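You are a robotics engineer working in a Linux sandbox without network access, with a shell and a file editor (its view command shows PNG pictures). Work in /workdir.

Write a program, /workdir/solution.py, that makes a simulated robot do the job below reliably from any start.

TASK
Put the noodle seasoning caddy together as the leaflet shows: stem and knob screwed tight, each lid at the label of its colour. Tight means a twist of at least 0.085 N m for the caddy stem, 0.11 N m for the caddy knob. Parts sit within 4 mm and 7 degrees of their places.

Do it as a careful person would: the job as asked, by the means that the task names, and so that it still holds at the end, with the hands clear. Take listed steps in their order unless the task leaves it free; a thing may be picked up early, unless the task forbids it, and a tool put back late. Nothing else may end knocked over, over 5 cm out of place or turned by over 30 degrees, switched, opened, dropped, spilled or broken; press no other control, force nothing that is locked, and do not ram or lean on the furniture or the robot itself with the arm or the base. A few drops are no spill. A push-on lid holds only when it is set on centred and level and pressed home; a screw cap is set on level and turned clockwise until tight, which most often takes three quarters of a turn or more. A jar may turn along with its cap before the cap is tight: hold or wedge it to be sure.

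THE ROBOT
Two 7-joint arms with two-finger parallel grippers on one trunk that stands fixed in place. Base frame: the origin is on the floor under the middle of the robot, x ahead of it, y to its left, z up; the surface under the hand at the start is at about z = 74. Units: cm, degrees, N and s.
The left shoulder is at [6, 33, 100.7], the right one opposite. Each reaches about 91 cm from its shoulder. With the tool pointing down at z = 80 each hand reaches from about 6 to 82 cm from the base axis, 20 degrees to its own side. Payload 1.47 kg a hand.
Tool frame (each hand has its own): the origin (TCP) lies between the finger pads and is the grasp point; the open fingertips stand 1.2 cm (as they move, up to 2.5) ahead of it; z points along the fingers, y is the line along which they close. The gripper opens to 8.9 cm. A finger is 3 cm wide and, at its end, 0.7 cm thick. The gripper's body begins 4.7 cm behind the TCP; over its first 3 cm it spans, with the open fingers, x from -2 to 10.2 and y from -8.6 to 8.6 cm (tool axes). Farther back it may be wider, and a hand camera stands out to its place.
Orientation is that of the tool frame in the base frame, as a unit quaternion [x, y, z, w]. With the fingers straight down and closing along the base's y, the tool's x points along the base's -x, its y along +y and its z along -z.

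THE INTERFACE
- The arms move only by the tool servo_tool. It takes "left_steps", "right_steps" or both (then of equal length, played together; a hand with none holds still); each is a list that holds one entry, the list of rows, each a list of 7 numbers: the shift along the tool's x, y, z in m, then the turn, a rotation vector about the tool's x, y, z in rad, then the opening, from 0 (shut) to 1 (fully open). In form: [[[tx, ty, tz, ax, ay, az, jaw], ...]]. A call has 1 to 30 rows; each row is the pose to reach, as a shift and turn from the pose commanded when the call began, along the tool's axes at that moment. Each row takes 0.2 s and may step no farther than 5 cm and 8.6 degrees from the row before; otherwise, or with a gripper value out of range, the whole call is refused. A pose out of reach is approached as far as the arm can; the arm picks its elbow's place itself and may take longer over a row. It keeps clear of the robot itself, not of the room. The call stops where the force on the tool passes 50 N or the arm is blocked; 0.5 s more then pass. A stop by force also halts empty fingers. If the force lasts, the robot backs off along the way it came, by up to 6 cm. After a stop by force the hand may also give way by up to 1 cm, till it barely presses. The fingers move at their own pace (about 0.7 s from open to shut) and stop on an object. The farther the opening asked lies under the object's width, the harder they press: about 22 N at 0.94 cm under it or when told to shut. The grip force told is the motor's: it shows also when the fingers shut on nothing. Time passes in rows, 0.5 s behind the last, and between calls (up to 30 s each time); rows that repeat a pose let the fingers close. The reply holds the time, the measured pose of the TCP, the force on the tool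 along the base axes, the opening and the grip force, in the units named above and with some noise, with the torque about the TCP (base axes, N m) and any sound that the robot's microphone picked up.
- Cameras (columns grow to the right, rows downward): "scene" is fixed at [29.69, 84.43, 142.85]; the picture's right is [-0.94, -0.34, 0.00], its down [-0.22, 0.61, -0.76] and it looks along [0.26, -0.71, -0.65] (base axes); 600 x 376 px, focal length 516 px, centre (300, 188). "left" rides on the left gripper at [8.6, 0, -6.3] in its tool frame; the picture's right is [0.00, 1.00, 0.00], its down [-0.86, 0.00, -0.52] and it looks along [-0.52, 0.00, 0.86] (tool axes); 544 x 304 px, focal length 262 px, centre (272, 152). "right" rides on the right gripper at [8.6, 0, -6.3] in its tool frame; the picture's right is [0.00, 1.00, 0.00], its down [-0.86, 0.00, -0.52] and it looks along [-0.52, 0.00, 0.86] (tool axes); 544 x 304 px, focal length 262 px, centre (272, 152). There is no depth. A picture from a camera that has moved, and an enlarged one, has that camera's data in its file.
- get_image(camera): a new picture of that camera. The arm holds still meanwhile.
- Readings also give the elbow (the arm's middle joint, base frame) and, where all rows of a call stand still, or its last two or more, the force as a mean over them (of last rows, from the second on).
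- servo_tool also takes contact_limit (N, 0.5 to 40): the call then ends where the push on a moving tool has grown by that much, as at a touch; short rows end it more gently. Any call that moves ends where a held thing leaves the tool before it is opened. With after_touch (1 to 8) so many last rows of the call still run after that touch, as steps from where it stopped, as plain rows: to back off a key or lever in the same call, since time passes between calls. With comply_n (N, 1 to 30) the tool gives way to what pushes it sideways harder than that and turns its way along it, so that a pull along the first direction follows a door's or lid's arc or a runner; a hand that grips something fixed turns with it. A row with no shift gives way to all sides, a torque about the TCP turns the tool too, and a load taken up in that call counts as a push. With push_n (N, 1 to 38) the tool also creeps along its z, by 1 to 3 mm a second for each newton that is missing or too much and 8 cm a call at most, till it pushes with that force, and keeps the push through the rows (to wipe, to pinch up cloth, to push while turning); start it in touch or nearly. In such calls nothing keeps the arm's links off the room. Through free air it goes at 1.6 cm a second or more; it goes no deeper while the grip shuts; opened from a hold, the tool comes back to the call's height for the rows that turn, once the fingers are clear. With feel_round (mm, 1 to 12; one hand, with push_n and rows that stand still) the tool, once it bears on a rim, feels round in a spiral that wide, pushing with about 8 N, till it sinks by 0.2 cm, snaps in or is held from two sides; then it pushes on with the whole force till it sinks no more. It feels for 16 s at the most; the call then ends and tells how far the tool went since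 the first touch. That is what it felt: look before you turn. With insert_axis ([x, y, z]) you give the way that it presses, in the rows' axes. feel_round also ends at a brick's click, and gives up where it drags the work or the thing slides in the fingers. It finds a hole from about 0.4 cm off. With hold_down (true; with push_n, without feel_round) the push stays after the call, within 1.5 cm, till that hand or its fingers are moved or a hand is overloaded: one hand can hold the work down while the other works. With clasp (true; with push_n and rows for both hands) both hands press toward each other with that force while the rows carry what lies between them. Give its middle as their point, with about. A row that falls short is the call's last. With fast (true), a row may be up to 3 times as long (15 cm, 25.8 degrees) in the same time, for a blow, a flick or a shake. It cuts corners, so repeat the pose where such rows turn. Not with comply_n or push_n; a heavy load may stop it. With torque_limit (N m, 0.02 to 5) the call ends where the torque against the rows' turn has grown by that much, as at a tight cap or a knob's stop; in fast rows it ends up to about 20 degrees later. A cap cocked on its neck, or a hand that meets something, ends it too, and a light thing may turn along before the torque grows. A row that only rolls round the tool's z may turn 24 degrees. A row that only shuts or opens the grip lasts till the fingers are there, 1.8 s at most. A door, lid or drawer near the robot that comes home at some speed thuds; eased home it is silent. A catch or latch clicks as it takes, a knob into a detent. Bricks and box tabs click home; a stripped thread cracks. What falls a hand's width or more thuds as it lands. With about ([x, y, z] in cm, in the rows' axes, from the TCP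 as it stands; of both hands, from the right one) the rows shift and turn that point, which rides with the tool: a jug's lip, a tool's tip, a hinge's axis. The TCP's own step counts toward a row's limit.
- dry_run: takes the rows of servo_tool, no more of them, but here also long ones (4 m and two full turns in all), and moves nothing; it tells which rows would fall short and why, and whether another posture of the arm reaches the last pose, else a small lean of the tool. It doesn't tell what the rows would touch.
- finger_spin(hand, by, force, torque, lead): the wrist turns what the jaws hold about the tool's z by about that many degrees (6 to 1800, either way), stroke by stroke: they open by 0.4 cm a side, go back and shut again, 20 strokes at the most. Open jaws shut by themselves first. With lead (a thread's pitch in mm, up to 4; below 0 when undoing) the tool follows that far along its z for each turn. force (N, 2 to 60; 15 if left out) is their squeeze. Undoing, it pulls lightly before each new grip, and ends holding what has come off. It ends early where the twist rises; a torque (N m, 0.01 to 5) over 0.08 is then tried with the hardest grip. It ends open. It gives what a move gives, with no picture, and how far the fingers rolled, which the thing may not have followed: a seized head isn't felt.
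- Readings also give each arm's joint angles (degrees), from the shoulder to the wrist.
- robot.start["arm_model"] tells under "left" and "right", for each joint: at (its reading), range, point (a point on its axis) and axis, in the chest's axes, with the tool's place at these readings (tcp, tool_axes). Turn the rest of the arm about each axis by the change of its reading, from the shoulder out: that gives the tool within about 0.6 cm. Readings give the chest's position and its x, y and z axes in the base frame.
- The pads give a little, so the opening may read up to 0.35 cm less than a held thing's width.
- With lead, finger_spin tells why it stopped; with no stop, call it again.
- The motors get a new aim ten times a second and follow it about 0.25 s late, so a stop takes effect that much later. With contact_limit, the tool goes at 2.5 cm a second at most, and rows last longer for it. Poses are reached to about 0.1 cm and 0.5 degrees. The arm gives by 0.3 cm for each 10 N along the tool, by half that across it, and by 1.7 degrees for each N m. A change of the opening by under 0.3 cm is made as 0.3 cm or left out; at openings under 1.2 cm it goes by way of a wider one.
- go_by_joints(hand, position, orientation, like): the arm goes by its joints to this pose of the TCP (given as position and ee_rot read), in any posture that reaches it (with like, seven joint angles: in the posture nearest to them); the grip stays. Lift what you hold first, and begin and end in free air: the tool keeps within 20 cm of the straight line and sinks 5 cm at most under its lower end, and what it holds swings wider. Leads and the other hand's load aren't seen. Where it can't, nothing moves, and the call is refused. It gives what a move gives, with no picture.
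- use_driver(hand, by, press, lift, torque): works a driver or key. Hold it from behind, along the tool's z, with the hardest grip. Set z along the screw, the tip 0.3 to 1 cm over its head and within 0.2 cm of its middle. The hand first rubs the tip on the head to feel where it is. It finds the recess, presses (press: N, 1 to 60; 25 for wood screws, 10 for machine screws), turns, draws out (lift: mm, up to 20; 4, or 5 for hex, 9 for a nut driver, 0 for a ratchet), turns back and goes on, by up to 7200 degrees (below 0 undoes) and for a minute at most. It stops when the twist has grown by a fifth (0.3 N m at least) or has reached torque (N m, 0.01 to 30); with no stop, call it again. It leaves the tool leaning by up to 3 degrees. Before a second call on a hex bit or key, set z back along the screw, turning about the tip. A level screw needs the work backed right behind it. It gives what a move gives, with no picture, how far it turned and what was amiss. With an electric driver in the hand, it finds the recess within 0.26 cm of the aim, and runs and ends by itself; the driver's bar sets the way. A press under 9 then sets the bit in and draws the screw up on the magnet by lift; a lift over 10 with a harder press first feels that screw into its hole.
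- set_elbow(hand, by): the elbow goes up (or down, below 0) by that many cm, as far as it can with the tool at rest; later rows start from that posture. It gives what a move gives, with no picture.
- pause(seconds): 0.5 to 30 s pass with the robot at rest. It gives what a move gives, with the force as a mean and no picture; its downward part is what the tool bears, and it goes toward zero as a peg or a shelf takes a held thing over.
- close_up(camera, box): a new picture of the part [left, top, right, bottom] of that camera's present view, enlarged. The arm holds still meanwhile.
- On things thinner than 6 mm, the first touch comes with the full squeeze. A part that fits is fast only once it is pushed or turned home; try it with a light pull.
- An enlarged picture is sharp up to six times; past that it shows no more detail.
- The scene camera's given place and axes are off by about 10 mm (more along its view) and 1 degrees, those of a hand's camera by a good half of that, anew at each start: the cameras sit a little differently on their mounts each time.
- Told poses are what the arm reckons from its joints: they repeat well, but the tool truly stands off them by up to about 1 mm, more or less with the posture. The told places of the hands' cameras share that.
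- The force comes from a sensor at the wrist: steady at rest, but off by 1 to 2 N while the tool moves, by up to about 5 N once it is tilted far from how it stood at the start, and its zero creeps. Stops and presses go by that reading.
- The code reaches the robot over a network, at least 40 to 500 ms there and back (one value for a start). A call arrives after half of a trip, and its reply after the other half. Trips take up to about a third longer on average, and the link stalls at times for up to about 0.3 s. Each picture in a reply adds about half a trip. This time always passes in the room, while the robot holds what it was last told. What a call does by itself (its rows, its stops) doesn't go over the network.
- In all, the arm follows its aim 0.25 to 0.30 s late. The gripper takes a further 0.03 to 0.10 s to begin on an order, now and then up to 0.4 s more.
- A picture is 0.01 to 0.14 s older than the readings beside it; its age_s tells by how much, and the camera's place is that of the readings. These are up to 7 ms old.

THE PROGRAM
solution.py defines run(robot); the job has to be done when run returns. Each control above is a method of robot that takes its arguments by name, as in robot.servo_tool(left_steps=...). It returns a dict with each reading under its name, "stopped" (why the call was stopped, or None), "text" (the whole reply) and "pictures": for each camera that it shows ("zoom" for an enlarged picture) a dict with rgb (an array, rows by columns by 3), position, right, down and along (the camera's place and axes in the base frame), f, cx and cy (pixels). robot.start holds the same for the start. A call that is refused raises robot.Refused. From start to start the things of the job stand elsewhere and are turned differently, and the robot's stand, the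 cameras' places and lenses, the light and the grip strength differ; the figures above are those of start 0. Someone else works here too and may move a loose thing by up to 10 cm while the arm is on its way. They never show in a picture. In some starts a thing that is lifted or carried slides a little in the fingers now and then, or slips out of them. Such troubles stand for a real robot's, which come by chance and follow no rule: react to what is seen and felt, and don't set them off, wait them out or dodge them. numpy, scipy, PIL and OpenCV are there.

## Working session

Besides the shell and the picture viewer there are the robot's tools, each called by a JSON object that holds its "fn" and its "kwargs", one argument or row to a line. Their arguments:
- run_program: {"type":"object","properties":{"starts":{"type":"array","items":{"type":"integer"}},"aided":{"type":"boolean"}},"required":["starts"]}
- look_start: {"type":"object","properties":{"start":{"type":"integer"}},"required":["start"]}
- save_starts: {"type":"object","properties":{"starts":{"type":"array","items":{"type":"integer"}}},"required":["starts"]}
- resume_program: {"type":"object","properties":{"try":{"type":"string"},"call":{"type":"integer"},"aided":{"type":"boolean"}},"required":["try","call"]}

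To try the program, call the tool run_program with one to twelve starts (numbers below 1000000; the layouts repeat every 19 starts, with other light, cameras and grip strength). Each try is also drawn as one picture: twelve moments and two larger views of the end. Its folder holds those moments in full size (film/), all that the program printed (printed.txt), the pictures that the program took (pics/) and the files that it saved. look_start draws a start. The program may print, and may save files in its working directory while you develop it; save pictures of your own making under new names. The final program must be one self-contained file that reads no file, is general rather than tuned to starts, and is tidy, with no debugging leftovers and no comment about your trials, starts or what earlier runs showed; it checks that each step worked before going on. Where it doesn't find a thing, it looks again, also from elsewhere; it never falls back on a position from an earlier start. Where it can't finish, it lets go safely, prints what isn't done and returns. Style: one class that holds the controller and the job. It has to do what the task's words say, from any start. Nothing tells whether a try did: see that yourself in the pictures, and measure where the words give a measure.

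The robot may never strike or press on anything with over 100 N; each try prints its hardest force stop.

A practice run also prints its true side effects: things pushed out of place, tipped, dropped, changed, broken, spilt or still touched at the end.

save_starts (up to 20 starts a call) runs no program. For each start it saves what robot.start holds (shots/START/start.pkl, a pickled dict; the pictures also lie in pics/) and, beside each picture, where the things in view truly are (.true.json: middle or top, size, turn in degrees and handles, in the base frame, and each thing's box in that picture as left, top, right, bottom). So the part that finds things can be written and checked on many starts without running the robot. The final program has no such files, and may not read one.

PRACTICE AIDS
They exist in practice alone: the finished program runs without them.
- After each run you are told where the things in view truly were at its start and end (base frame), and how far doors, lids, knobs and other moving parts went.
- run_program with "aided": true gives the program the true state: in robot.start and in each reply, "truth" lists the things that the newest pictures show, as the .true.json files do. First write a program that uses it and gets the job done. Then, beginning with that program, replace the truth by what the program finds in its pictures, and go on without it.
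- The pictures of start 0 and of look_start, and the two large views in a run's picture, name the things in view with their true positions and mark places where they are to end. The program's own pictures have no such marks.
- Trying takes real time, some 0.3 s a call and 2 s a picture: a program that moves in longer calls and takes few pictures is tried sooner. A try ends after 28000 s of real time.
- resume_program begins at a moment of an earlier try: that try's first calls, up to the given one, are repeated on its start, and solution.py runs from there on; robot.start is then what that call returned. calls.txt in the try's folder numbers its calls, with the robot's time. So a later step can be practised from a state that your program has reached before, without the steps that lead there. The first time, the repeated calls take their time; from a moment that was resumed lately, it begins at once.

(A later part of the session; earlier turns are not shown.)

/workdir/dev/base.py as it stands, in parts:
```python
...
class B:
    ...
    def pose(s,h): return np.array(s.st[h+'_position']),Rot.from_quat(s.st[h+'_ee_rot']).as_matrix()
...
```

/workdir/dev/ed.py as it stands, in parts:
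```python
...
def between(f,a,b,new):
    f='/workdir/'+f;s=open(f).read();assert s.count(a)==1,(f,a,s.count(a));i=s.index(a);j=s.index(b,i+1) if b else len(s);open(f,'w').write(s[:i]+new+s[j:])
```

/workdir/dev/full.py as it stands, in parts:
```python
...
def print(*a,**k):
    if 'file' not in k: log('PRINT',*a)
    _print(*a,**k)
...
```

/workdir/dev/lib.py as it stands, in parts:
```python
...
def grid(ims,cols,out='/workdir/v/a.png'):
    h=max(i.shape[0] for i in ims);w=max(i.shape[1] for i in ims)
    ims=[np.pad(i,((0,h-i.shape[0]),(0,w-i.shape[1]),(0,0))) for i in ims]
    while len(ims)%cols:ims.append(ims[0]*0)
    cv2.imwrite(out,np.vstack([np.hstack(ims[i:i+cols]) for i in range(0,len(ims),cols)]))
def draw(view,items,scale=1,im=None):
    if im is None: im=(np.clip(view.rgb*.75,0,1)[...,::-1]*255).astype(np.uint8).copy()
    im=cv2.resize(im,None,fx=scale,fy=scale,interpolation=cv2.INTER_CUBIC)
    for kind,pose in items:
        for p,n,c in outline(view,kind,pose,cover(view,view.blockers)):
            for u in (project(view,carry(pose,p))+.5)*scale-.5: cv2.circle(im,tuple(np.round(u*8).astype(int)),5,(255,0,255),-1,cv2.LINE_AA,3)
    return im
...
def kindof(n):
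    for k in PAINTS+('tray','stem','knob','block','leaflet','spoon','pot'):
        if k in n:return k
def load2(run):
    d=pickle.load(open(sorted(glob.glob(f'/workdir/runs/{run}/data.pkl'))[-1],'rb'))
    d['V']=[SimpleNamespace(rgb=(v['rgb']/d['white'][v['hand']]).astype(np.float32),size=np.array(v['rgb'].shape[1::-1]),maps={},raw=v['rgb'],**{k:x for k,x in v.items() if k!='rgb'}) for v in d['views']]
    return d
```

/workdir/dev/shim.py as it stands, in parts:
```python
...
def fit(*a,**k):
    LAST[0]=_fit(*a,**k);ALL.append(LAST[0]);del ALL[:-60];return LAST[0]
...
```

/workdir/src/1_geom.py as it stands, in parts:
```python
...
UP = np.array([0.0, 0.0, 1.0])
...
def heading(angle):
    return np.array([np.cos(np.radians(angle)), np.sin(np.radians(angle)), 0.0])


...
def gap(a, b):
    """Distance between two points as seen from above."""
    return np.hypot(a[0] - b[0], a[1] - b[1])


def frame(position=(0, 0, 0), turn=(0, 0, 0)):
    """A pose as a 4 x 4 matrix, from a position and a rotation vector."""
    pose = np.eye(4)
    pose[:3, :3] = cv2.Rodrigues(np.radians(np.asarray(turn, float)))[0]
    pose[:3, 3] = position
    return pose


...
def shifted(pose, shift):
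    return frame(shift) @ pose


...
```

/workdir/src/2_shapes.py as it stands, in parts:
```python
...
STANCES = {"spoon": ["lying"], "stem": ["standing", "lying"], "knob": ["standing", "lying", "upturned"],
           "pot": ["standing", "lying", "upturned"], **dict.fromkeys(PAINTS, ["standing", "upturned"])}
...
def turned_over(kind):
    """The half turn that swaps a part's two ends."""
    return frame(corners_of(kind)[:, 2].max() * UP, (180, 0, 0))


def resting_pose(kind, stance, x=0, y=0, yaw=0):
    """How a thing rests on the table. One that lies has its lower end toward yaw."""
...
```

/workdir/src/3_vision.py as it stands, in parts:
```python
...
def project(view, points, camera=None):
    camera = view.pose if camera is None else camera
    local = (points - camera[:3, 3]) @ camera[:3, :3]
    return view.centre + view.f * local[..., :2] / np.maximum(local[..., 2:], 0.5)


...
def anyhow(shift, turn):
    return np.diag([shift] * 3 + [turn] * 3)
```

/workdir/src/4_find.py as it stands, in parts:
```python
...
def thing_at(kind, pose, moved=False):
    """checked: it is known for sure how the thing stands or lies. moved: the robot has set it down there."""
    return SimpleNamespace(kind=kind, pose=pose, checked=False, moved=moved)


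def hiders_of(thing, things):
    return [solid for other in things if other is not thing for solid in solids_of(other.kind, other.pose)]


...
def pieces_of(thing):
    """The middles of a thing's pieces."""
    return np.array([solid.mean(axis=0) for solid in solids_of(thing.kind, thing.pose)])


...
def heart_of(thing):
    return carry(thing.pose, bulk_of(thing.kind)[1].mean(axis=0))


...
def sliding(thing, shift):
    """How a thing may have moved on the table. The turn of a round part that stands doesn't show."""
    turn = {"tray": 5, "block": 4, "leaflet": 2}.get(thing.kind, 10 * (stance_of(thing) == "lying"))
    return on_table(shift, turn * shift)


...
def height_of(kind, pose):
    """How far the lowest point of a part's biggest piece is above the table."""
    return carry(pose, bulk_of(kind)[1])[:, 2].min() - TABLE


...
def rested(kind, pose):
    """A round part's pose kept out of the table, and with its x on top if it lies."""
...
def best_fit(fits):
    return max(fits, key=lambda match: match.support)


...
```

```bash
cd /workdir && cat dev/lib.py dev/shim.py dev/full.py dev/t37.py dev/t7.py; cat mk.sh; ls runs 2>/dev/null | tail; ls
```

```text
import glob,pickle,sys,json
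import numpy as np
np.set_printoptions(precision=2,suppress=True,linewidth=150)
for f in sorted(glob.glob('/workdir/src/[1-6]_*.py')): exec(compile(open(f).read(),f,'exec'))
def grid(ims,cols,out='/workdir/v/a.png'):
    h=max(i.shape[0] for i in ims);w=max(i.shape[1] for i in ims)
    ims=[np.pad(i,((0,h-i.shape[0]),(0,w-i.shape[1]),(0,0))) for i in ims]
    while len(ims)%cols:ims.append(ims[0]*0)
    cv2.imwrite(out,np.vstack([np.hstack(ims[i:i+cols]) for i in range(0,len(ims),cols)]))
def draw(view,items,scale=1,im=None):
    if im is None: im=(np.clip(view.rgb*.75,0,1)[...,::-1]*255).astype(np.uint8).copy()
    im=cv2.resize(im,None,fx=scale,fy=scale,interpolation=cv2.INTER_CUBIC)
    for kind,pose in items:
        for p,n,c in outline(view,kind,pose,cover(view,view.blockers)):
            for u in (project(view,carry(pose,p))+.5)*scale-.5: cv2.circle(im,tuple(np.round(u*8).astype(int)),5,(255,0,255),-1,cv2.LINE_AA,3)
    return im
def load(run):
    D,T,white=pickle.load(open(glob.glob(f'/workdir/runs/*_start{run}/data.pkl')[0],'rb'))
    for d in D:
        d['view']=SimpleNamespace(rgb=(d['rgb']/white[d['hand']]).astype(np.float32),told=d['told'],pose=d['told'].copy(),f=d['f'],centre=d['centre'],size=np.array(d['rgb'].shape[1::-1]),blockers=d['blockers'],hand=d['hand'],maps={})
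    return D,T

def kindof(n):
    for k in PAINTS+('tray','stem','knob','block','leaflet','spoon','pot'):
        if k in n:return k
def load2(run):
    d=pickle.load(open(sorted(glob.glob(f'/workdir/runs/{run}/data.pkl'))[-1],'rb'))
    d['V']=[SimpleNamespace(rgb=(v['rgb']/d['white'][v['hand']]).astype(np.float32),size=np.array(v['rgb'].shape[1::-1]),maps={},raw=v['rgb'],**{k:x for k,x in v.items() if k!='rgb'}) for v in d['views']]
    return d

# ---- dev shim
import pickle,time,traceback
np.set_printoptions(precision=2,suppress=True,linewidth=200)
LOGF=open('log.txt','w');TRUTH={};VIEWS=[];B=[None]
def log(*a):
    print(f"[{B[0].readings['clock']:.0f}]",*a,file=LOGF,flush=True)
def kindof(n):
    for k in PAINTS+('tray','stem','knob','block','leaflet','spoon','pot'):
        if k in n:return k
def true_mid(kind,pose):
    return carry(pose,{'spoon':(0,0,-2.45),'leaflet':(9.65,0,13.3),'tray':(0,0,1.5),'block':(0,0,3.9),'stem':(0,0,6.25),'knob':(0,0,1.7),'pot':(0,0,3.4)}.get(kind,(0,0,.8)))
def true_err(kind,pose):
    c=true_mid(kind,pose);L=[np.array(t['centre']) for t in B[0].readings.get('truth',[]) if kindof(t['name'])==kind]
    return min((c-x for x in L),key=np.linalg.norm) if L else None
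def wrap_method(name,after):
    f=getattr(CaddyBuilder,name)
    def g(self,*a,**k):
        r=f(self,*a,**k);after(self,r,*a,**k);return r
    setattr(CaddyBuilder,name,g)
MINY=[0]
def _call(self,r,control,**k):
    MINY[0]=min(MINY[0],self.readings['right_elbow'][1] if self.readings['clock']>12 else 0)
    odd=[l for l in r['text'].split('\n') if 'leant' in l or ('out of reach' in l and control!='set_elbow') or 'sound' in l or 'heard' in l]
    if (r.get('stopped') and 'as much as was asked' not in r['stopped'] and 'sank' not in r['stopped']) or odd: log('  call',control,r.get('stopped'),odd)
    for t in r.get('truth',[]):TRUTH[t['name'],tuple(t['centre'])]=t
wrap_method('call',_call)
def _look(self,v,hand,*a):
    VIEWS.append(dict(hand=hand,rgb=np.round(v.rgb*self.white[hand]).astype(np.uint8),told=v.told,pose=v.pose,f=v.f,centre=v.centre,blockers=v.blockers,tool=self.tool(hand),clock=self.readings['clock'],zoom=bool(a),truth=self.readings.get('truth'),
       things=[(t.kind,t.pose.copy()) for t in self.things()],load=self.load and (self.load.kind,self.load.pose.copy())));v.n=len(VIEWS)-1
wrap_method('look',_look)
_fit=fit;LAST=[None];ALL=[]
def fit(*a,**k):
    LAST[0]=_fit(*a,**k);ALL.append(LAST[0]);del ALL[:-60];return LAST[0]
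wrap_method('refit',lambda self,r,thing,views,shift:log('  refit',thing.kind,[views.n],r,f'{LAST[0].support:.2f}',thing.pose[:3,3],'err',true_err(thing.kind,thing.pose)))
wrap_method('recognise',lambda self,r,views:log('recognise',[v.n for v in views][::7],'missing',r,' '.join(f"{t.kind}({t.pose[0,3]:.0f},{t.pose[1,3]:.0f})" for t in self.things() if not hasattr(t,'filled'))))
wrap_method('find_tray',lambda self,r,views:log('  tray',[v.n for v in views][::7],r,f'{max([f.support for f in ALL[-4:] if self.tray and f.pose is self.tray.pose]+[0]):.2f}',self.tray and (self.tray.pose[:2,3],round(bearing(self.tray.pose[:3,0]),1),true_err('tray',self.tray.pose))))
wrap_method('feels_open',lambda self,r,p:log('PRINT feels_open',r))
wrap_method('route',lambda self,r,*a:len(r)>(4 if a[0]=='left' else 6) and log('detour',r[-1]))
wrap_method('calibrate',lambda self,r,h:log('mount',h,self.mount[h][:3,3],Rotation.from_matrix(self.mount[h][:3,:3]).as_rotvec(degrees=True)))
def dump(b):
    pickle.dump(dict(views=VIEWS,truth=list(TRUTH.values()),white=b.white,mount=b.mount,things=[(t.kind,t.pose) for t in b.things()],seats=[(s.kind,s.place,s.filled) for s in b.seats]),open('data.pkl','wb'))
    log('min right elbow y',MINY[0],'pictures',len(VIEWS))
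def pre_method(name,before):
    f=getattr(CaddyBuilder,name)
    def g(self,*a,**k):
        before(self,*a,**k);return f(self,*a,**k)
    setattr(CaddyBuilder,name,g)
def _plan(self,p):
    g=p.thing.pose@p.side@p.way.pose;y,l=yaw_and_lean(g)
    log('PLAN',p.thing.kind,stance_of(p.thing)[:4],p.thing.pose[:2,3],p.hand,'SEAT' if p.seat else 'SHIFT',p.goal[:2,3],f'worth {p.worth:.2f} w {p.way.width} open {p.way.opening:.1f} z {g[2,3]:.1f} yaw {y:.0f} lean',l.round(),'call',NC[0])
NC=[0]
def _count(self,*a,**k):NC[0]+=1
pre_method('call',_count)
pre_method('carry_out',_plan)
SUP=[0]
def _sl(self):self._old=self.load.pose.copy();ALL.clear()
pre_method('see_load',_sl)
def _sl2(self,r):
    SUP[0]=([f.support for f in ALL if np.allclose(f.pose,self.load_pose())]+[0])[0]
    d=self.load.pose[:3,3]-self._old[:3,3];log('  load',len(VIEWS)-1,f'{SUP[0]:.2f} d',d,'tilt',round(angle_between(self.load.pose[:3,2],self._old[:3,2]),1),'w',self.readings[self.load.hand+'_opening'],'err',true_err(self.load.kind,self.load_pose()))
wrap_method('see_load',_sl2)
wrap_method('feel_down',lambda self,r,h,*a,**k:self.load and log('  down',r,self.load_pose()[:3,3],self.readings[h+'_ft_force']))
wrap_method('press',lambda self,r,h,*a,**k:log('  press',a,k,self.load_pose()[:3,3] if self.load else self.tool(h)[:3,3],self.readings[h+'_ft_force']))
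wrap_method('wiggle_in',lambda self,r,h:log('  wiggle',self.readings['stopped'],self.load_pose()[:3,3] if self.load else self.tool(h)[:3,3],self.readings[h+'_ft_force']))
wrap_method('inspect',lambda self,r,t:log('  inspect',t.kind,len(VIEWS)-1,stance_of(t),t.pose[:3,3],'axis',t.pose[:3,2],f'{IDS[0].support:.2f}','err',true_err(t.kind,t.pose)))
_id=identify;IDS=[None]
def identify(*a):
    IDS[0]=_id(*a);return IDS[0]
def _ph(self,r,h,seat):
    log('  home',round(carry(self.tool(h),finger_points(0))[:,2].min()-85.3,2),self.readings[h+'_ft_force'])
wrap_method('push_home',_ph)
_c=CaddyBuilder.call
def _cc(self,c,**k):
    l=self.load
    try:return _c(self,c,**k)
    except RuntimeError:
        log('DROP',l.kind,f"after {self.readings['clock']-GT[0]:.1f}s",'from',l.origin[:3,3],'at',(self.tool(l.hand)@l.pose)[:3,3],'open',self.readings[l.hand+'_opening'],self.readings['stopped'],[x for x in self.readings['text'].split('\n') if 'thud' in x]);raise
CaddyBuilder.call=_cc
wrap_method('twist',lambda self,r,h,n:log('  twist',round(r,3),self.tool(h)[:3,3]))
wrap_method('call',lambda self,r,c,**k:c=='finger_spin' and log('  spin',r.get('fingers rolled'),self.tool(k['hand'])[:3,3]))
wrap_method('review_seats',lambda self,r,v:self.seats and log('  seats',''.join('-fD'[int(s.filled)+int(s.done)] for s in self.seats)))
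pre_method('return_to',lambda self,s:log('PRINT return_to',s.kind))
_t=CaddyBuilder.take;GT=[0]
def _tt(self,p):
    r=_t(self,p);GT[0]=self.readings['clock'];return r
CaddyBuilder.take=_tt
def _el(self,r,c,**k):
    if self.readings['right_elbow'][1]<-39.5 and self.readings['clock']>12 and c not in('get_image','close_up'):
        t=self.tool('right');y,l=yaw_and_lean(t);a=posture('right',t)
        log('  ELBOW',c,np.array(self.readings['right_elbow']),'model',a.elbow,'tool',t[:3,3],round(y),l.round(),f'bend {a.bend:.0f}',np.array(self.readings['right_joint angles']))
wrap_method('call',_el)
def _sj(self,r,h,o):
    if o==0 and not self.load and r>0.1:log('  shut',r,self.tool(h)[:3,3],self.readings[h+'_ft_force'])
    if o==0 and not self.load and LP[0] is not None and LP[0].way.width==2.8:
        log('  endgrip',r,len(VIEWS));self.look(h,middle_of(LP[0].thing),4.5)
LP=[None]
pre_method('carry_out',lambda self,p:LP.__setitem__(0,p))
wrap_method('set_jaw',_sj)
_print=print
def print(*a,**k):
    if 'file' not in k: log('PRINT',*a)
    _print(*a,**k)
def run(robot):
    b=B[0]=CaddyBuilder(robot)
    try: b.build()
    except Exception: log(traceback.format_exc());_print('CRASH')
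    dump(b)
import sys;sys.path.insert(0,'dev')
from t11 import *
def setup(s,P):
    d=from_truth(s);b=offline(d);b.loose=[t for t in b.loose if t.kind in('block','leaflet')]
    for seat in b.seats:seat.filled=seat.done=seat.kind!='spoon'
    t=thing_at('spoon',P);b.loose.append(t);b.beyond_parts=outside([middle_of(t)]+[p[:3,3] for k,p in d['things']]);return b,t
BAD=sum([pickle.load(open(f,'rb')) for f in sorted(glob.glob('dev/bad?.pkl'))],[])
if __name__=='__main__':
  rng=np.random.default_rng(1);G=[]
  for index,spread in enumerate(rng.uniform(-1,1,(5000,5))):
    along, height, lean, skew, side = spread * (1.15, 0.7, 45, 30, 42)
    slack, turn = (0.9, skew / 2.5) if index % 3 == 0 else (1.8, skew)
    G+=[(g,(along,lean,turn,side)) for g in (cross_grip(along - 0.9, max(height, 0), 2.5, slack, lean, turn + 180 * (index % 2), side),cross_grip(1.9*along + 4.2, 0, 0.3, slack, lean, turn + 180 * (index % 2), side),end_grip(along, slack, turn / 2 + 180 * (index % 2), side)) if g.worth>.05]
  poses=np.array([g.pose for g,_ in G])
  for s,P in BAD:
    b,t=setup(s,P);print(s,P[:2,3],'bowl',carry(P,(0,0,-6))[:2],[(o.kind,o.pose[:2,3].round(),round(bearing(o.pose[:,0]))) for o in b.loose[:-1]])
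    for h in HANDS:
        sky=b.room(h,t);T=P@poses;ok=np.flatnonzero(spare_reach(h,T)>.8);res=[]
        for i in ok:
            g=G[i][0];m=merits(h,T[i][None],g.fingers,sky)[0]
            if m>0:res.append((m*g.worth,g.width,np.array(G[i][1]),spare_reach(h,T[i])))
        res.sort(key=lambda r:-r[0]);print('  ',h,len(ok),len(res),[(round(r[0],2),r[1],r[2].round(1),round(r[3],1)) for r in res[:2]])
import sys,time;sys.path.insert(0,'dev')
from lib import *
exec(''.join(open(f).read() for f in sorted(glob.glob('src/[7-9]_*.py'))))
def offline(d,things=None):
    b=CaddyBuilder.__new__(CaddyBuilder);things=things or d['things']
    b.tray=thing_at(*things[0]);b.loose=[thing_at(*t) for t in things[1:]];b.load=None;b.block_slid=False;b.parked=set();b.tried={h:[] for h in HANDS}
    b.seats=[]
    for k,p,f in d['seats']:
        below=[s for s in b.seats if gap(s.place[:,3],p[:,3])<1]
        b.seats.append(SimpleNamespace(kind=k,place=p,filled=False,done=False,base=below[-1] if below else None))
    b.place_tray(b.tray.pose)
    b.beyond_parts=outside([middle_of(t) for t in b.things()]);b.inspect=lambda t:None
    for t in b.loose:
        if t.kind=='spoon' and t.pose[2,3]<75.54:t.pose[2,3]=75.24
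    return b
def simulate(b,verbose=True):
    out=[]
    for _ in range(30):
        seats=b.open_seats()
        if not seats:break
        t=time.time()
        try:p=b.next_plan(seats)
        except RuntimeError as e:out.append('FAIL '+str(e)+str([t.pose[:2,3].round() for t in b.loose if t.kind==seats[0].kind]));break
        g=p.thing.pose@p.side@p.way.pose;y,l=yaw_and_lean(g)
        if verbose:print(p.thing.kind,p.thing.pose[:2,3],p.hand,'SEAT' if p.seat else 'SHIFT',p.goal[:2,3],f'worth {p.worth:.2f} w {p.way.width} open {p.way.opening:.1f} z {g[2,3]:.1f} yaw {y:.0f} lean',l.round(),round(time.time()-t,1))
        out.append(f"{p.thing.kind[:2]}{'' if p.seat else '>'}{'' if p.hand=='left' else 'R'}{dict([(.3,'s'),(2.8,'e')]).get(p.way.width,'')}:{p.worth*100:.0f}")
        if p.seat:p.seat.filled=p.seat.done=True;b.loose=[o for o in b.loose if o is not p.thing]
        else:p.thing.moved=True;p.thing.pose=p.goal if stance_of(thing_at(p.thing.kind,p.goal)) in STANCES.get(p.thing.kind,['standing']) else frame((*p.goal[:2,3],74));b.block_slid|=p.thing.kind=='block'
    return out
if __name__=='__main__':
    for s in sys.argv[1:]:print(s,*simulate(offline(load2(f'*_start{s}'))))
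#!/bin/sh
cd /workdir; cat src/[1-9]_*.py "$@" > solution.py; cd /tmp; python -c "import runpy;runpy.run_path('/workdir/solution.py')['run']"
025_start38
025_start58
025_start59
025_start60
025_start61
025_start62
025_start63
025_start64
025_start65
025_start66
dev
lay.py
mk.sh
mont.py
pics
runs
shots
solution.py
src
src_bak_0240
start0
v
```

```bash
cd /workdir && grep -v '^\[[0-9]*\]   \(down\|press\|tray\|refit\|shut\|spin\|twist\)' runs/025_start58/log.txt | cut -c1-260 | head -70
```

```text
[29] recognise [0, 7] missing [] tray(58,26) leaflet(82,35) block(69,-5) red(58,1) yellow(41,14) green(57,9) blue(44,5) pot(65,58) pot(48,48) pot(57,44) pot(41,29) knob(73,39) spoon(68,-18) spoon(79,-5) spoon(79,-10) spoon(69,5) stem(66,13)
[61] mount left [ 0.08  0.32 -0.25] [-0.12  0.3   0.08]
[71] detour [40.47  1.14 98.44 44.72 15.63 15.48]
[115] mount right [ 0.41  0.23 -0.09] [ 0.07  0.07 -0.02]
[115] recognise [0, 7] missing [] tray(57,26) leaflet(82,35) block(69,-6) red(59,0) yellow(41,13) green(57,9) blue(45,5) pot(65,57) pot(47,47) pot(57,44) pot(41,28) knob(72,39) spoon(68,-19) spoon(79,-5) spoon(69,5) spoon(79,-11) stem(66,13)
[134]   inspect spoon 23 lying [ 67.44 -18.61  75.24] axis [-0.09  0.99  0.14] 0.86 err [-0.04 -0.03 -0.  ]
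[149]   inspect spoon 25 lying [79.29 -5.19 75.34] axis [ 0.34 -0.92  0.2 ] 0.84 err [-0.14 -0.04 -0.05]
[165]   inspect spoon 27 lying [68.71  5.07 75.24] axis [0.99 0.1  0.14] 0.75 err [-0.1  -0.08 -0.  ]
[181]   inspect spoon 29 lying [ 79.32 -10.6   75.24] axis [ 0.64 -0.76  0.14] 0.77 err [-0.03 -0.03 -0.  ]
[181] PLAN stem stan [65.96 13.05] left SEAT [57.23 26.19] worth 1.00 w 1.6 open 3.8 z 85.1 yaw -20 lean [0. 0.] call 115
[212]   load 33 0.74 d [-0.21  0.08  0.03] tilt 0.0 w 1.6 err [ 0.04 -0.14 -0.12]
[341]   call finger_spin the twist at the wrist rose to the torque asked for []
[348] PLAN knob stan [72.5  38.77] left SEAT [57.31 26.16] worth 1.00 w 3.6 open 5.8 z 77.5 yaw 0 lean [0. 0.] call 152
[368]   load 37 0.93 d [-0.04 -0.01 -0.03] tilt 0.0 w 3.57 err [ 0.02 -0.08  0.02]
[535]   call finger_spin the twist at the wrist rose to the torque asked for []
[544] PLAN pot stan [47.26 47.35] left SEAT [61.3  21.63] worth 0.79 w 5.4 open 7.6 z 80.1 yaw 20 lean [-24.  -9.] call 187
[572]   load 42 0.82 d [-0.22 -0.09  0.1 ] tilt 0.0 w 5.36 err [-0.05 -0.05 -0.05]
[585] PLAN pot stan [56.58 43.85] left SEAT [61.62 30.2 ] worth 0.79 w 5.4 open 7.6 z 80.1 yaw 10 lean [-26.  -5.] call 208
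[612]   load 46 0.75 d [-0.18 -0.05  0.14] tilt 0.0 w 5.4 err [ 0.    0.01 -0.  ]
[624] PLAN pot stan [41.2  28.14] left SEAT [52.3  22.24] worth 0.69 w 5.4 open 7.6 z 80.1 yaw 10 lean [-26.  -5.] call 229
[658]   load 50 0.80 d [-0.21  0.09  0.11] tilt 0.0 w 5.36 err [-0.03  0.03 -0.01]
[670] PLAN pot stan [65.04 57.33] left SEAT [53.07 30.9 ] worth 0.65 w 5.4 open 7.6 z 80.1 yaw -40 lean [-20.  17.] call 251
[698] DROP pot after 9.5s from [65.21 57.11 74.  ] at [61.34 46.58 93.98] open 0.0 stopped in row 16 (left hand): the held thing left the tool; the commanded pose is now the measured one ['heard: thud']
[698] PRINT Setback: the pot has left the fingers
[726]   seats DDDDD---------
[726] recognise [54, 61] missing [] tray(57,26) leaflet(82,35) block(69,-6) red(59,0) yellow(41,13) green(57,9) blue(45,5) pot(82,65) spoon(79,-5) spoon(67,-19) spoon(69,5) spoon(79,-11)
[740] PRINT feels_open True
[740]   inspect pot 63 standing [82.14 65.09 74.  ] axis [0. 0. 1.] 0.72 err [-0.06 -0.01  0.  ]
[740] PRINT Setback: no grip reaches the pot
[769]   seats DDDDD---------
[769] recognise [64, 71] missing [] tray(57,26) leaflet(82,35) block(69,-6) red(59,0) yellow(41,13) green(57,9) blue(45,5) pot(82,65) spoon(79,-5) spoon(67,-19) spoon(69,5) spoon(79,-11)
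[769] PRINT Setback: no grip reaches the pot
[800]   seats DDDDD---------
[800] recognise [72, 79] missing [] tray(57,26) leaflet(82,35) block(69,-6) red(59,0) yellow(41,13) green(57,9) blue(45,5) pot(82,65) spoon(79,-5) spoon(67,-19) spoon(69,5) spoon(79,-11)
[800] PRINT Setback: no grip reaches the pot
[830]   seats DDDDD---------
[830] recognise [80, 87] missing [] tray(57,26) leaflet(82,35) block(69,-6) red(59,0) yellow(41,13) green(57,9) blue(45,5) pot(82,65) spoon(67,-19) spoon(79,-5) spoon(69,5) spoon(79,-11)
[830] PRINT Setback: no grip reaches the pot
[860]   seats DDDDD---------
[860] recognise [88, 95] missing [] tray(57,26) leaflet(82,35) block(69,-6) red(59,0) yellow(41,13) green(57,9) blue(45,5) pot(82,65) spoon(67,-19) spoon(79,-5) spoon(69,5) spoon(79,-11)
[860] PRINT Setback: no grip reaches the pot
[893]   seats DDDDD---------
[893] recognise [96, 103] missing [] tray(57,26) leaflet(82,35) block(69,-6) red(59,0) yellow(41,13) green(57,9) blue(45,5) pot(82,65) spoon(79,-5) spoon(69,5) spoon(67,-19) spoon(79,-11)
[893] PRINT Setback: no grip reaches the pot
[925]   seats DDDDD---------
[925] recognise [104, 111] missing [] tray(57,26) leaflet(82,35) block(69,-6) red(59,0) yellow(41,13) green(57,9) blue(45,5) pot(82,65) spoon(67,-19) spoon(79,-5) spoon(69,5) spoon(79,-11)
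[925] PRINT Setback: no grip reaches the pot
[956]   seats DDDDD---------
[956] recognise [112, 119] missing [] tray(57,26) leaflet(82,35) block(69,-6) red(59,0) yellow(41,13) green(57,9) blue(45,5) pot(82,65) spoon(79,-5) spoon(67,-19) spoon(69,5) spoon(79,-11)
[956] PRINT Setback: no grip reaches the pot
[988]   seats DDDDD---------
[988] recognise [120, 127] missing [] tray(57,26) leaflet(82,35) block(69,-6) red(59,0) yellow(41,13) green(57,9) blue(45,5) pot(82,65) spoon(79,-5) spoon(67,-19) spoon(69,5) spoon(79,-11)
[988] PRINT Setback: no grip reaches the pot
[1016]   seats DDDDD---------
[1016] recognise [128, 135] missing [] tray(57,26) leaflet(82,35) block(69,-6) red(59,0) yellow(41,13) green(57,9) blue(45,5) pot(82,65) spoon(79,-5) spoon(67,-19) spoon(69,5) spoon(79,-11)
[1016] PRINT Setback: no grip reaches the pot
[1047]   seats DDDDD---------
[1047] recognise [136, 143] missing [] tray(57,26) leaflet(82,35) block(69,-6) red(59,0) yellow(41,13) green(57,9) blue(45,5) pot(82,65) spoon(79,-5) spoon(67,-19) spoon(69,5) spoon(79,-11)
[1047] PRINT Setback: no grip reaches the pot
[1078]   seats DDDDD---------
[1078] recognise [144, 151] missing [] tray(57,26) leaflet(82,35) block(69,-6) red(59,0) yellow(41,13) green(57,9) blue(45,5) pot(82,65) spoon(67,-19) spoon(79,-5) spoon(69,5) spoon(79,-11)
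[1078] PRINT Setback: no grip reaches the pot
[1111]   seats DDDDD---------
[1111] recognise [152, 159] missing [] tray(57,26) leaflet(82,35) block(69,-6) red(59,0) yellow(41,13) green(57,9) blue(45,5) pot(82,65) spoon(79,-5) spoon(67,-19) spoon(79,-11) spoon(69,5)
[1111] PRINT Setback: no grip reaches the pot
[1142]   seats DDDDD---------
[1142] recognise [160, 167] missing [] tray(57,26) leaflet(82,35) block(69,-6) red(59,0) yellow(41,13) green(57,9) blue(45,5) pot(82,65) spoon(79,-5) spoon(69,5) spoon(67,-19) spoon(79,-11)
[1142] PRINT Setback: no grip reaches the pot
[1174]   seats DDDDD---------
[1174] recognise [168, 175] missing [] tray(57,26) leaflet(82,35) block(69,-6) red(59,0) yellow(41,13) green(57,9) blue(45,5) pot(82,65) spoon(79,-5) spoon(67,-19) spoon(69,5) spoon(79,-11)
```

```bash
cd /workdir && grep -v '^\[[0-9]*\]   \(down\|press\|tray\|refit\|shut\|spin\|twist\)' runs/025_start63/log.txt | cut -c1-220 | sed -n 1,200p | awk '/DROP/{f=1} f' | head -50
```

```text
[930] DROP red after 7.9s from [ 58.83 -21.29  74.  ] at [56.95 -9.68 93.55] open 0.0 stopped in row 6 (right hand): the held thing left the tool; the commanded pose is now the measured one ['heard: thud']
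[930] PRINT Setback: the red lid has left the fingers
[957]   seats DDDDDDDDD-----
[957] recognise [70, 77] missing [] tray(57,9) leaflet(84,10) block(69,-21) red(63,-23) spoon(72,9) spoon(80,-23) spoon(64,-16) spoon(71,-34)
[977]   inspect red 79 upturned [ 62.79 -23.51  75.6 ] axis [ 0. -0. -1.] 0.78 err [-0.11  0.09  0.  ]
[987]   inspect spoon 81 lying [ 63.97 -15.76  75.25] axis [-0.12 -0.99  0.04] 0.76 err [-0.05 -0.03 -0.05]
[987] PLAN red uptu [ 62.79 -23.51] left SHIFT [ 54. -15.] worth 0.43 w 5.5 open 6.5 z 77.0 yaw 170 lean [41. -7.] call 397
[1013] DROP red after 10.0s from [ 62.61 -23.56  75.6 ] at [ 57.64 -18.76  86.79] open 0.0 stopped in row 4 (left hand): the held thing left the tool; the commanded pose is now the measured one ['heard: thud']
[1013] PRINT Setback: the red lid has left the fingers
[1043]   seats DDDDDDDDD-----
[1043] recognise [84, 91] missing [] tray(57,9) leaflet(84,10) block(69,-21) red(64,-21) spoon(72,9) spoon(80,-23) spoon(71,-34) spoon(64,-16)
[1060] PRINT Setback: the red lid isn't where it seemed to be
[1103]   ELBOW go_by_joints [ -4.3  -41.2  127.39] model [ -4.21 -41.55 128.1 ] tool [ 36.98  -7.15 110.02] 40 [22. 18.] bend 50 [ 38.9 -36.5   0.8 138.    0.5  49.9  -0.5]
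[1118]   seats DDDDDDDDD-----
[1118] recognise [94, 101, 108] missing [] tray(57,9) leaflet(84,10) block(69,-21) red(64,-19) spoon(72,9) spoon(80,-23) spoon(71,-34) spoon(64,-16)
[1136] PRINT Setback: the red lid isn't where it seemed to be
[1179]   ELBOW go_by_joints [ -4.11 -41.21 127.49] model [ -4.03 -41.46 128.21] tool [ 36.93  -7.01 109.98] 40 [22. 18.] bend 51 [ 39.3 -36.    0.6 137.6   0.4  50.5   0. ]
[1201]   ELBOW go_by_joints [ -5.48 -40.39 127.11] model [ -5.46 -40.61 128.26] tool [ 39.05 -11.   109.97] 34 [23. 16.] bend 52 [ 32.9 -37.5   0.5 138.5   0.8  51.1  -0.6]
[1203]   ELBOW servo_tool [ -5.48 -40.39 127.11] model [ -5.46 -40.61 128.27] tool [ 39.05 -11.   109.98] 34 [23. 16.] bend 52 [ 32.9 -37.5   0.5 138.5   0.8  51.1  -0.6]
[1225]   seats DDDDDDDDD-----
[1225] recognise [112, 119, 126, 133] missing ['red'] tray(57,9) leaflet(84,10) block(69,-21) spoon(72,9) spoon(80,-23) spoon(71,-34) spoon(64,-16)
[1225] PRINT Setback: no red lid is to be seen
[1273]   ELBOW go_by_joints [ -4.   -41.2  127.49] model [ -3.97 -41.39 128.23] tool [ 36.98  -6.98 109.97] 40 [21. 18.] bend 51 [ 39.5 -35.9   0.5 137.6   0.3  50.3  -0.1]
[1291]   ELBOW go_by_joints [ -5.6  -40.53 127.09] model [ -5.55 -40.7  128.25] tool [ 38.97 -11.   110.02] 34 [23. 16.] bend 51 [ 33.1 -37.7   0.5 138.6   0.4  51.1  -0.6]
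[1292]   ELBOW servo_tool [ -5.6  -40.53 127.09] model [ -5.57 -40.69 128.2 ] tool [ 38.98 -11.01 109.98] 34 [23. 16.] bend 51 [ 33.1 -37.7   0.4 138.7   0.5  50.9  -0.6]
[1314]   seats DDDDDDDDD-----
[1314] recognise [136, 143, 150, 157] missing ['red'] tray(57,9) leaflet(84,10) block(69,-21) spoon(72,9) spoon(80,-23) spoon(71,-34) spoon(64,-16)
[1314] PRINT Setback: no red lid is to be seen
[1363]   ELBOW go_by_joints [ -4.   -41.11 127.5 ] model [ -3.95 -41.34 128.29] tool [ 37.03  -7.01 110.  ] 40 [21. 18.] bend 51 [ 39.3 -35.8   0.5 137.3   0.5  50.6  -0.3]
[1384]   ELBOW go_by_joints [ -5.51 -40.38 127.21] model [ -5.46 -40.64 128.29] tool [ 39.04 -10.98 110.02] 34 [23. 15.] bend 52 [ 33.  -37.4   0.5 138.4   0.5  51.2  -0.6]
[1385]   ELBOW servo_tool [ -5.51 -40.38 127.21] model [ -5.46 -40.64 128.28] tool [ 39.04 -10.99 110.01] 34 [23. 15.] bend 52 [ 33.  -37.5   0.5 138.4   0.5  51.1  -0.6]
[1406]   seats DDDDDDDDD-----
[1406] recognise [160, 167, 174, 181] missing ['red'] tray(57,9) leaflet(84,10) block(69,-21) spoon(72,9) spoon(80,-23) spoon(71,-34) spoon(64,-16)
[1406] PRINT Setback: no red lid is to be seen
[1455]   ELBOW go_by_joints [ -3.98 -41.09 127.49] model [ -3.92 -41.34 128.21] tool [ 37.05  -6.95 109.95] 40 [21. 18.] bend 51 [ 39.2 -35.8   0.7 137.5   0.6  50.3  -0.4]
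[1475]   ELBOW go_by_joints [ -5.5  -40.39 127.2 ] model [ -5.47 -40.63 128.26] tool [ 39.01 -11.   109.96] 34 [23. 15.] bend 52 [ 32.9 -37.5   0.6 138.4   0.7  51.4  -0.5]
[1476]   ELBOW servo_tool [ -5.52 -40.42 127.11] model [ -5.47 -40.63 128.27] tool [ 39.02 -10.99 109.98] 34 [23. 16.] bend 52 [ 32.9 -37.5   0.5 138.4   0.7  51.2  -0.6]
[1498]   seats DDDDDDDDD-----
[1498] recognise [184, 191, 198, 205] missing ['red'] tray(57,9) leaflet(84,10) block(69,-21) spoon(72,9) spoon(80,-23) spoon(71,-34) spoon(64,-16)
[1498] PRINT Setback: no red lid is to be seen
[1549]   ELBOW go_by_joints [ -3.99 -41.   127.6 ] model [ -3.9  -41.3  128.33] tool [ 37.07  -7.   110.02] 40 [21. 18.] bend 51 [ 39.  -35.7   0.8 137.2   0.5  50.7  -0.3]
[1569]   ELBOW go_by_joints [ -5.5  -40.42 127.19] model [ -5.44 -40.61 128.29] tool [ 39.05 -10.97 110.01] 34 [23. 16.] bend 52 [ 33.  -37.4   0.6 138.4   0.6  51.1  -0.3]
[1570]   ELBOW servo_tool [ -5.5  -40.39 127.09] model [ -5.45 -40.61 128.3 ] tool [ 39.05 -10.98 110.02] 34 [23. 16.] bend 52 [ 33.  -37.5   0.5 138.4   0.7  51.1  -0.4]
[1593]   seats DDDDDDDDD-----
[1593] recognise [208, 215, 222, 229] missing ['red'] tray(57,9) leaflet(84,10) block(69,-21) spoon(72,9) spoon(80,-23) spoon(71,-34) spoon(64,-16)
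[1593] PRINT Setback: no red lid is to be seen
[1638]   ELBOW go_by_joints [ -4.09 -41.2  127.5 ] model [ -4.08 -41.47 128.18] tool [ 36.93  -6.98 110.02] 40 [22. 18.] bend 51 [ 39.4 -36.1   0.5 137.7   0.6  50.3  -0.4]
[1656]   ELBOW go_by_joints [ -5.59 -40.4  127.09] model [ -5.53 -40.72 128.25] tool [ 38.97 -10.99 110.02] 34 [23. 15.] bend 51 [ 32.9 -37.6   0.7 138.5   0.6  51.2  -0.5]
[1658]   ELBOW servo_tool [ -5.59 -40.4  127.09] model [ -5.52 -40.68 128.2 ] tool [ 39.01 -10.98 109.98] 34 [23. 16.] bend 51 [ 32.9 -37.6   0.6 138.6   0.6  51.   -0.6]
[1678]   seats DDDDDDDDD-----
```

```bash
cd /workdir && cp -r src src_bak_0450 && cat dev/ed.py dev/sv2.py dev/t29.py dev/e10.py | head -120; grep -h "isn't where it seemed" runs/*/log.txt | wc -l; grep -l "isn't where it seemed" runs/*/log.txt
```

```text
def sub(f,a,b):
    f='/workdir/'+f;s=open(f).read();assert s.count(a)==1,(f,a,s.count(a));open(f,'w').write(s.replace(a,b))
def between(f,a,b,new):
    f='/workdir/'+f;s=open(f).read();assert s.count(a)==1,(f,a,s.count(a));i=s.index(a);j=s.index(b,i+1) if b else len(s);open(f,'w').write(s[:i]+new+s[j:])
import sys;sys.path.insert(0,'dev')
from lib import *
ims=[];D={}
for a in sys.argv[2:]:
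    r,i=a.split(':');d=D.get(r) or D.setdefault(r,load2(r))
    v=d['V'][int(i)];items=list(v.things)+([(v.load[0],v.tool@v.load[1])] if v.load else [])
    items=[(k,p) for k,p in items if in_picture(v,project(v,p[:3,3]),-100) and (p[:3,3]-v.pose[:3,3])@v.pose[:3,2]>3]
    im=draw(v,items if sys.argv[1]=='1' else [],im=v.raw[...,::-1].copy());im=cv2.resize(im,(544,304),interpolation=cv2.INTER_AREA)
    cv2.putText(im,a,(4,16),0,.5,(0,0,255),1);ims.append(im)
grid(ims,min(len(ims),2 if len(ims)<5 else 3))
import sys,re;sys.path.insert(0,'dev')
from lib import *
import os
f='dev/insp.pkl';C=pickle.load(open(f,'rb')) if os.path.exists(f) else {}
for r in sorted(glob.glob('runs/01[6-9]_*/data.pkl')+glob.glob('runs/0[2-9]*/data.pkl')):
    n=r.split('/')[1]
    if n in C:continue
    d=load2(n);C[n]=[]
    for l in open(r.replace('data.pkl','log.txt')):
        m=re.search(r'inspect spoon (\d+) lying \[([^\]]*)\]',l)
        if not m or not d['V'][0].truth:continue
        i=int(m.group(1));p=np.array(m.group(2).split(),float);V=d['V'][i-1:i+1]
        if any(gap(p,c[3])<.5 for c in C[n]):continue
        T=[t for v in V for t in v.truth if 'spoon' in t['name'] and 'block' not in t['name']]
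        if T:C[n].append((i,V,T,p))
if len(sys.argv)<2:pickle.dump(C,open(f,'wb'));sys.exit()
k=0;out=[]
for n in C:
  for i,V,T,p in C[n]:
    k+=1
    if k%4!=int(sys.argv[1]):continue
    things=[thing_at(*t) for t in V[0].things];th=min((t for t in things if t.kind=='spoon'),key=lambda t:gap(t.pose[:,3],p))
    r=identify(V,th,hiders_of(th,things));c=carry(r.pose,(0,0,-2.45));t=min(T,key=lambda t:gap(t['centre'],c));e=c-t['centre'];dz=r.pose[2,2]-np.cos(np.radians(t['tilt']))
    out.append([*abs(e),abs(dz),r.support])
    if abs(dz)>.06 or abs(e).max()>.25 or r.support<.68:print(n,i,e,f"axis z {r.pose[2,2]:.2f} true {np.cos(np.radians(t['tilt'])):.2f} support {r.support:.2f}")
print(len(out),np.mean(out,0))

_mf=CaddyBuilder.make_fast;SEEN=set()
def _mf2(self,hand,seat):
    if seat.kind not in SEEN:
        SEEN.add(seat.kind);raise RuntimeError('injected '+seat.kind)
    return _mf(self,hand,seat)
CaddyBuilder.make_fast=_mf2
_np=CaddyBuilder.next_plan
def _np2(self,seats):
    if seats[0].kind=='spoon' and not self.block_slid and sum(s.kind=='spoon' and s.done for s in self.seats)==3:
        b=[t for t in self.loose if t.kind=='block'][0]
        p=self.plan_sliding(thing_at('spoon',resting_pose('spoon','lying',b.pose[0,3]+7,b.pose[1,3],90)))
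        log('PRINT slide plan',p and p.worth)
        if p:return p
    return _np(self,seats)
CaddyBuilder.next_plan=_np2
23
runs/015_start7/log.txt
runs/016_start10/log.txt
runs/016_start17/log.txt
runs/025_start63/log.txt
```

```bash
cd /workdir && cat > /tmp/p.py <<'EOF'
import sys;sys.path.insert(0,'/workdir/dev')
from ed import *
between('src/4_find.py','def identify(views, thing, hiders):','def fit_held','''def brought_to(thing, turned):
    """The pose in which a part, turned so, touches the table where it is thought to be."""
    shift = heart_of(thing) - heart_of(thing_at(thing.kind, turned))
    return shifted(turned, (*shift[:2], -height_of(thing.kind, turned)))


def identify(views, thing, hiders):
    """Finds how a part rests by trying all its stances round its rough place. It may be propped up by something.

    A pot looks much the same from both ends, so it is taken to be the way round that it was thought to be.
    """
    kind, fits = thing.kind, []

    def loosely(pose):
        return fit(views, kind, fit(views, kind, pose, anyhow(0.5, 6), hiders).pose, anyhow(0.2, 3), hiders)

    for stance in STANCES[kind]:
        for yaw in range(0, 360, 15 if kind == "spoon" else 30) if stance == "lying" else [0]:
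            guess = thing_at(kind, resting_pose(kind, stance, yaw=yaw))
            guess.pose = shifted(guess.pose, (heart_of(thing) - heart_of(guess)) * (1, 1, 0))
            fits.append(fit(views, kind, guess.pose, sliding(guess, 0.45 if kind == "spoon" else 0.9), hiders))
    flat = thing_at(kind, best_fit(fits).pose)
    result = fit(views, kind, flat.pose, sliding(flat, 0.15), hiders)
    if kind == "spoon":
        tilting = np.vstack([sliding(flat, 0.25), [0, 0, 0.06, 0, 0, 0], [0, 0, 0, *3 * flat.pose[:3, 1]]])
        starts = [result.pose @ frame(turn=(0, -tilt, 0)) for tilt in (0, 8, 15, 22, 29)]
        propped = best_fit(fit(views, kind, shifted(start, -height_of(kind, start) * UP), tilting, hiders)
                           for start in starts)
        propped = fit(views, kind, propped.pose, tilting / 2, hiders)
        if abs(propped.pose[2, 2] - result.pose[2, 2]) > 0.08 or propped.support > result.support + 0.1:
            result = propped
    free = loosely(result.pose)
    if free.support < 0.65:
        starts = [brought_to(thing, frame(turn=tilt * heading(yaw)))
                  for tilt in range(30, 180, 30) for yaw in range(0, 360, 30)]
        askew = best_fit(fit(views, kind, start, anyhow(0.8, 8), hiders) for start in starts)
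        free = best_fit([free, loosely(askew.pose)])
    if free.support > result.support + 0.15:
        result = free
    if kind == "pot" and result.pose[:3, 2] @ thing.pose[:3, 2] < 0:
        result.pose = result.pose @ turned_over(kind)
    result.pose = rested(kind, result.pose)
    return result


''')
EOF
python /tmp/p.py
cat > dev/t45.py <<'EOF'
import sys,re,time;sys.path.insert(0,'dev')
from lib import *
ims=[]
for a in sys.argv[1:]:
    r,i,kind=a.split(':');d=load2(r);i=int(i);V=d['V'][i-1:i+1]
    things=[thing_at(*t) for t in V[0].things];v=V[0]
    th=min((t for t in things if t.kind==kind),key=lambda t:np.linalg.norm(project(v,pieces_of(t).mean(0))-v.size/2))
    t0=time.time();res=identify(V,th,hiders_of(th,things))
    print(a,th.pose[:3,3],'->',res.pose[:3,3],res.pose[:3,2],'heart',heart_of(thing_at(kind,res.pose)),f'{res.support:.2f}',round(time.time()-t0,1),[(t['centre'],t.get('tilt')) for t in (V[0].truth or []) if kindof(t['name'])==kind and gap(t['centre'],th.pose[:,3])<6])
    ims+=[cv2.resize(draw(v,[(kind,res.pose)],im=v.raw[...,::-1].copy()),(544,304)) for v in V]
grid(ims,2)
EOF
python dev/t45.py 025_start63:93:red 025_start63:111:red 025_start63:79:red; grep -n -B3 "isn't where it seemed" runs/015_start7/log.txt runs/016_start10/log.txt runs/016_start17/log.txt | cut -c1-200 | head -40
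```

```text
025_start63:93:red [ 63.82 -21.2   74.  ] -> [ 63.46 -18.48  76.75] [ 0.1 -1.  -0. ] heart [ 63.58 -19.74  76.75] 0.53 2.5 [([63.6, -19.4, 76.8], 90)]
025_start63:111:red [ 63.56 -18.71  74.  ] -> [ 63.45 -18.56  76.75] [ 0.11 -0.99  0.  ] heart [ 63.58 -19.82  76.75] 0.80 2.3 [([63.6, -19.4, 76.8], 90)]
025_start63:79:red [ 62.78 -23.5   74.  ] -> [ 62.79 -23.51  75.6 ] [ 0. -0. -1.] heart [ 62.79 -23.51  74.33] 0.78 0.2 [([62.9, -23.6, 74.8], 180)]
runs/015_start7/log.txt-2-[69] mount left [-0.17 -0.27 -0.15] [ 0.01 -0.3  -0.36]
runs/015_start7/log.txt-3-[108] mount right [-0.51  0.58 -0.13] [-0.46 -0.31 -0.27]
runs/015_start7/log.txt-4-[108] recognise [0, 7] missing [] tray(48,10) leaflet(74,10) block(59,-21) red(44,-13) yellow(31,-9) green(49,-5) blue(40,-23) pot(32,22) pot(31,6) pot(46,28) pot(47,40) knob
runs/015_start7/log.txt:5:[125] PRINT Setback: the spoon isn't where it seemed to be
runs/015_start7/log.txt-6-[154]   refit tray [24, 25, 26, 27, 28, 29, 30, 31] True 0.73 [47.83  9.99 74.  ] err [-0.17 -0.01  0.  ]
runs/015_start7/log.txt-7-[154] recognise [24, 31] missing [] tray(48,10) leaflet(74,10) block(59,-21) red(44,-13) yellow(31,-9) green(49,-5) blue(40,-23) pot(32,22) pot(31,6) pot(46,28) pot(47,40) kn
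runs/015_start7/log.txt:8:[177] PRINT Setback: the spoon isn't where it seemed to be
--
runs/016_start10/log.txt-117-[1228] PLAN spoon lyin [ 47.36 -13.36] left SHIFT [48.  6.] worth 0.10 w 0.3 open 1.2 z 77.2 yaw -114 lean [22.  2.] call 481
runs/016_start10/log.txt-118-[1234]   refit spoon [105] True 0.68 [ 47.11 -13.51  75.24] err [-0.07 -0.18 -0.01]
runs/016_start10/log.txt-119-[1263]   down False [48.02  6.   74.92] [-0.6, 0.1, -0.3]
runs/016_start10/log.txt:120:[1276] PRINT Setback: the spoon isn't where it seemed to be
--
runs/016_start10/log.txt-125-[1328] PLAN spoon lyin [ 47.61 -13.45] left SHIFT [48.  6.] worth 0.06 w 0.3 open 1.2 z 77.3 yaw -115 lean [21.  1.] call 533
runs/016_start10/log.txt-126-[1347]   refit spoon [119] True 0.70 [ 47.32 -13.64  75.24] err [-0.07 -0.21  0.04]
runs/016_start10/log.txt-127-[1374]   down False [48.05  6.04 74.96] [-0.7, 0.3, -0.2]
runs/016_start10/log.txt:128:[1388] PRINT Setback: the spoon isn't where it seemed to be
--
runs/016_start10/log.txt-133-[1440] PLAN spoon lyin [ 47.6  -13.46] left SHIFT [36. -9.] worth 0.05 w 0.3 open 2.1 z 77.4 yaw 66 lean [21. -1.] call 588
runs/016_start10/log.txt-134-[1458]   refit spoon [133] True 0.83 [ 47.37 -13.43  75.24] err [-0.05  0.    0.11]
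runs/016_start10/log.txt-135-[1492]   down False [35.97 -9.02 74.84] [-1.0, 0.2, -0.2]
runs/016_start10/log.txt:136:[1515] PRINT Setback: the spoon isn't where it seemed to be
--
runs/016_start10/log.txt-141-[1561] PLAN spoon lyin [ 47.62 -13.46] left SHIFT [36. -9.] worth 0.05 w 0.3 open 2.1 z 77.5 yaw 66 lean [20. -1.] call 646
runs/016_start10/log.txt-142-[1578]   refit spoon [147] True 0.80 [ 47.38 -13.41  75.25] err [-0.05  0.02  0.16]
runs/016_start10/log.txt-143-[1611]   down False [36.03 -8.97 74.91] [-1.4, -0.1, 0.2]
runs/016_start10/log.txt:144:[1633] PRINT Setback: the spoon isn't where it seemed to be
--
runs/016_start10/log.txt-149-[1680] PLAN spoon lyin [ 47.6  -13.45] left SHIFT [36. -9.] worth 0.05 w 0.3 open 2.1 z 77.5 yaw 66 lean [20. -1.] call 702
runs/016_start10/log.txt-150-[1698]   refit spoon [161] True 0.72 [ 47.37 -13.45  75.25] err [-0.06 -0.01  0.15]
runs/016_start10/log.txt-151-[1732]   down False [35.99 -9.   74.9 ] [-1.5, 0.4, 0.0]
runs/016_start10/log.txt:152:[1752] PRINT Setback: the spoon isn't where it seemed to be
--
runs/016_start10/log.txt-157-[1800] PLAN spoon lyin [ 47.6  -13.45] left SHIFT [36. -9.] worth 0.06 w 0.3 open 2.1 z 77.3 yaw 66 lean [21.  0.] call 760
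runs/016_start10/log.txt-158-[1817]   refit spoon [175] True 0.80 [ 47.38 -13.44  75.24] err [-0.02 -0.01  0.06]
runs/016_start10/log.txt-159-[1850]   down False [35.96 -9.03 74.93] [-1.3, 0.3, 0.1]
runs/016_start10/log.txt:160:[1870] PRINT Setback: the spoon isn't where it seemed to be
--
runs/016_start10/log.txt-165-[1920] PLAN spoon lyin [ 47.6  -13.46] left SHIFT [36. -9.] worth 0.09 w 0.3 open 2.1 z 77.3 yaw 65 lean [22.  1.] call 817
runs/016_start10/log.txt-166-[1936]   refit spoon [189] True 0.83 [ 47.37 -13.45  75.26] err [-0.02 -0.02  0.04]
```

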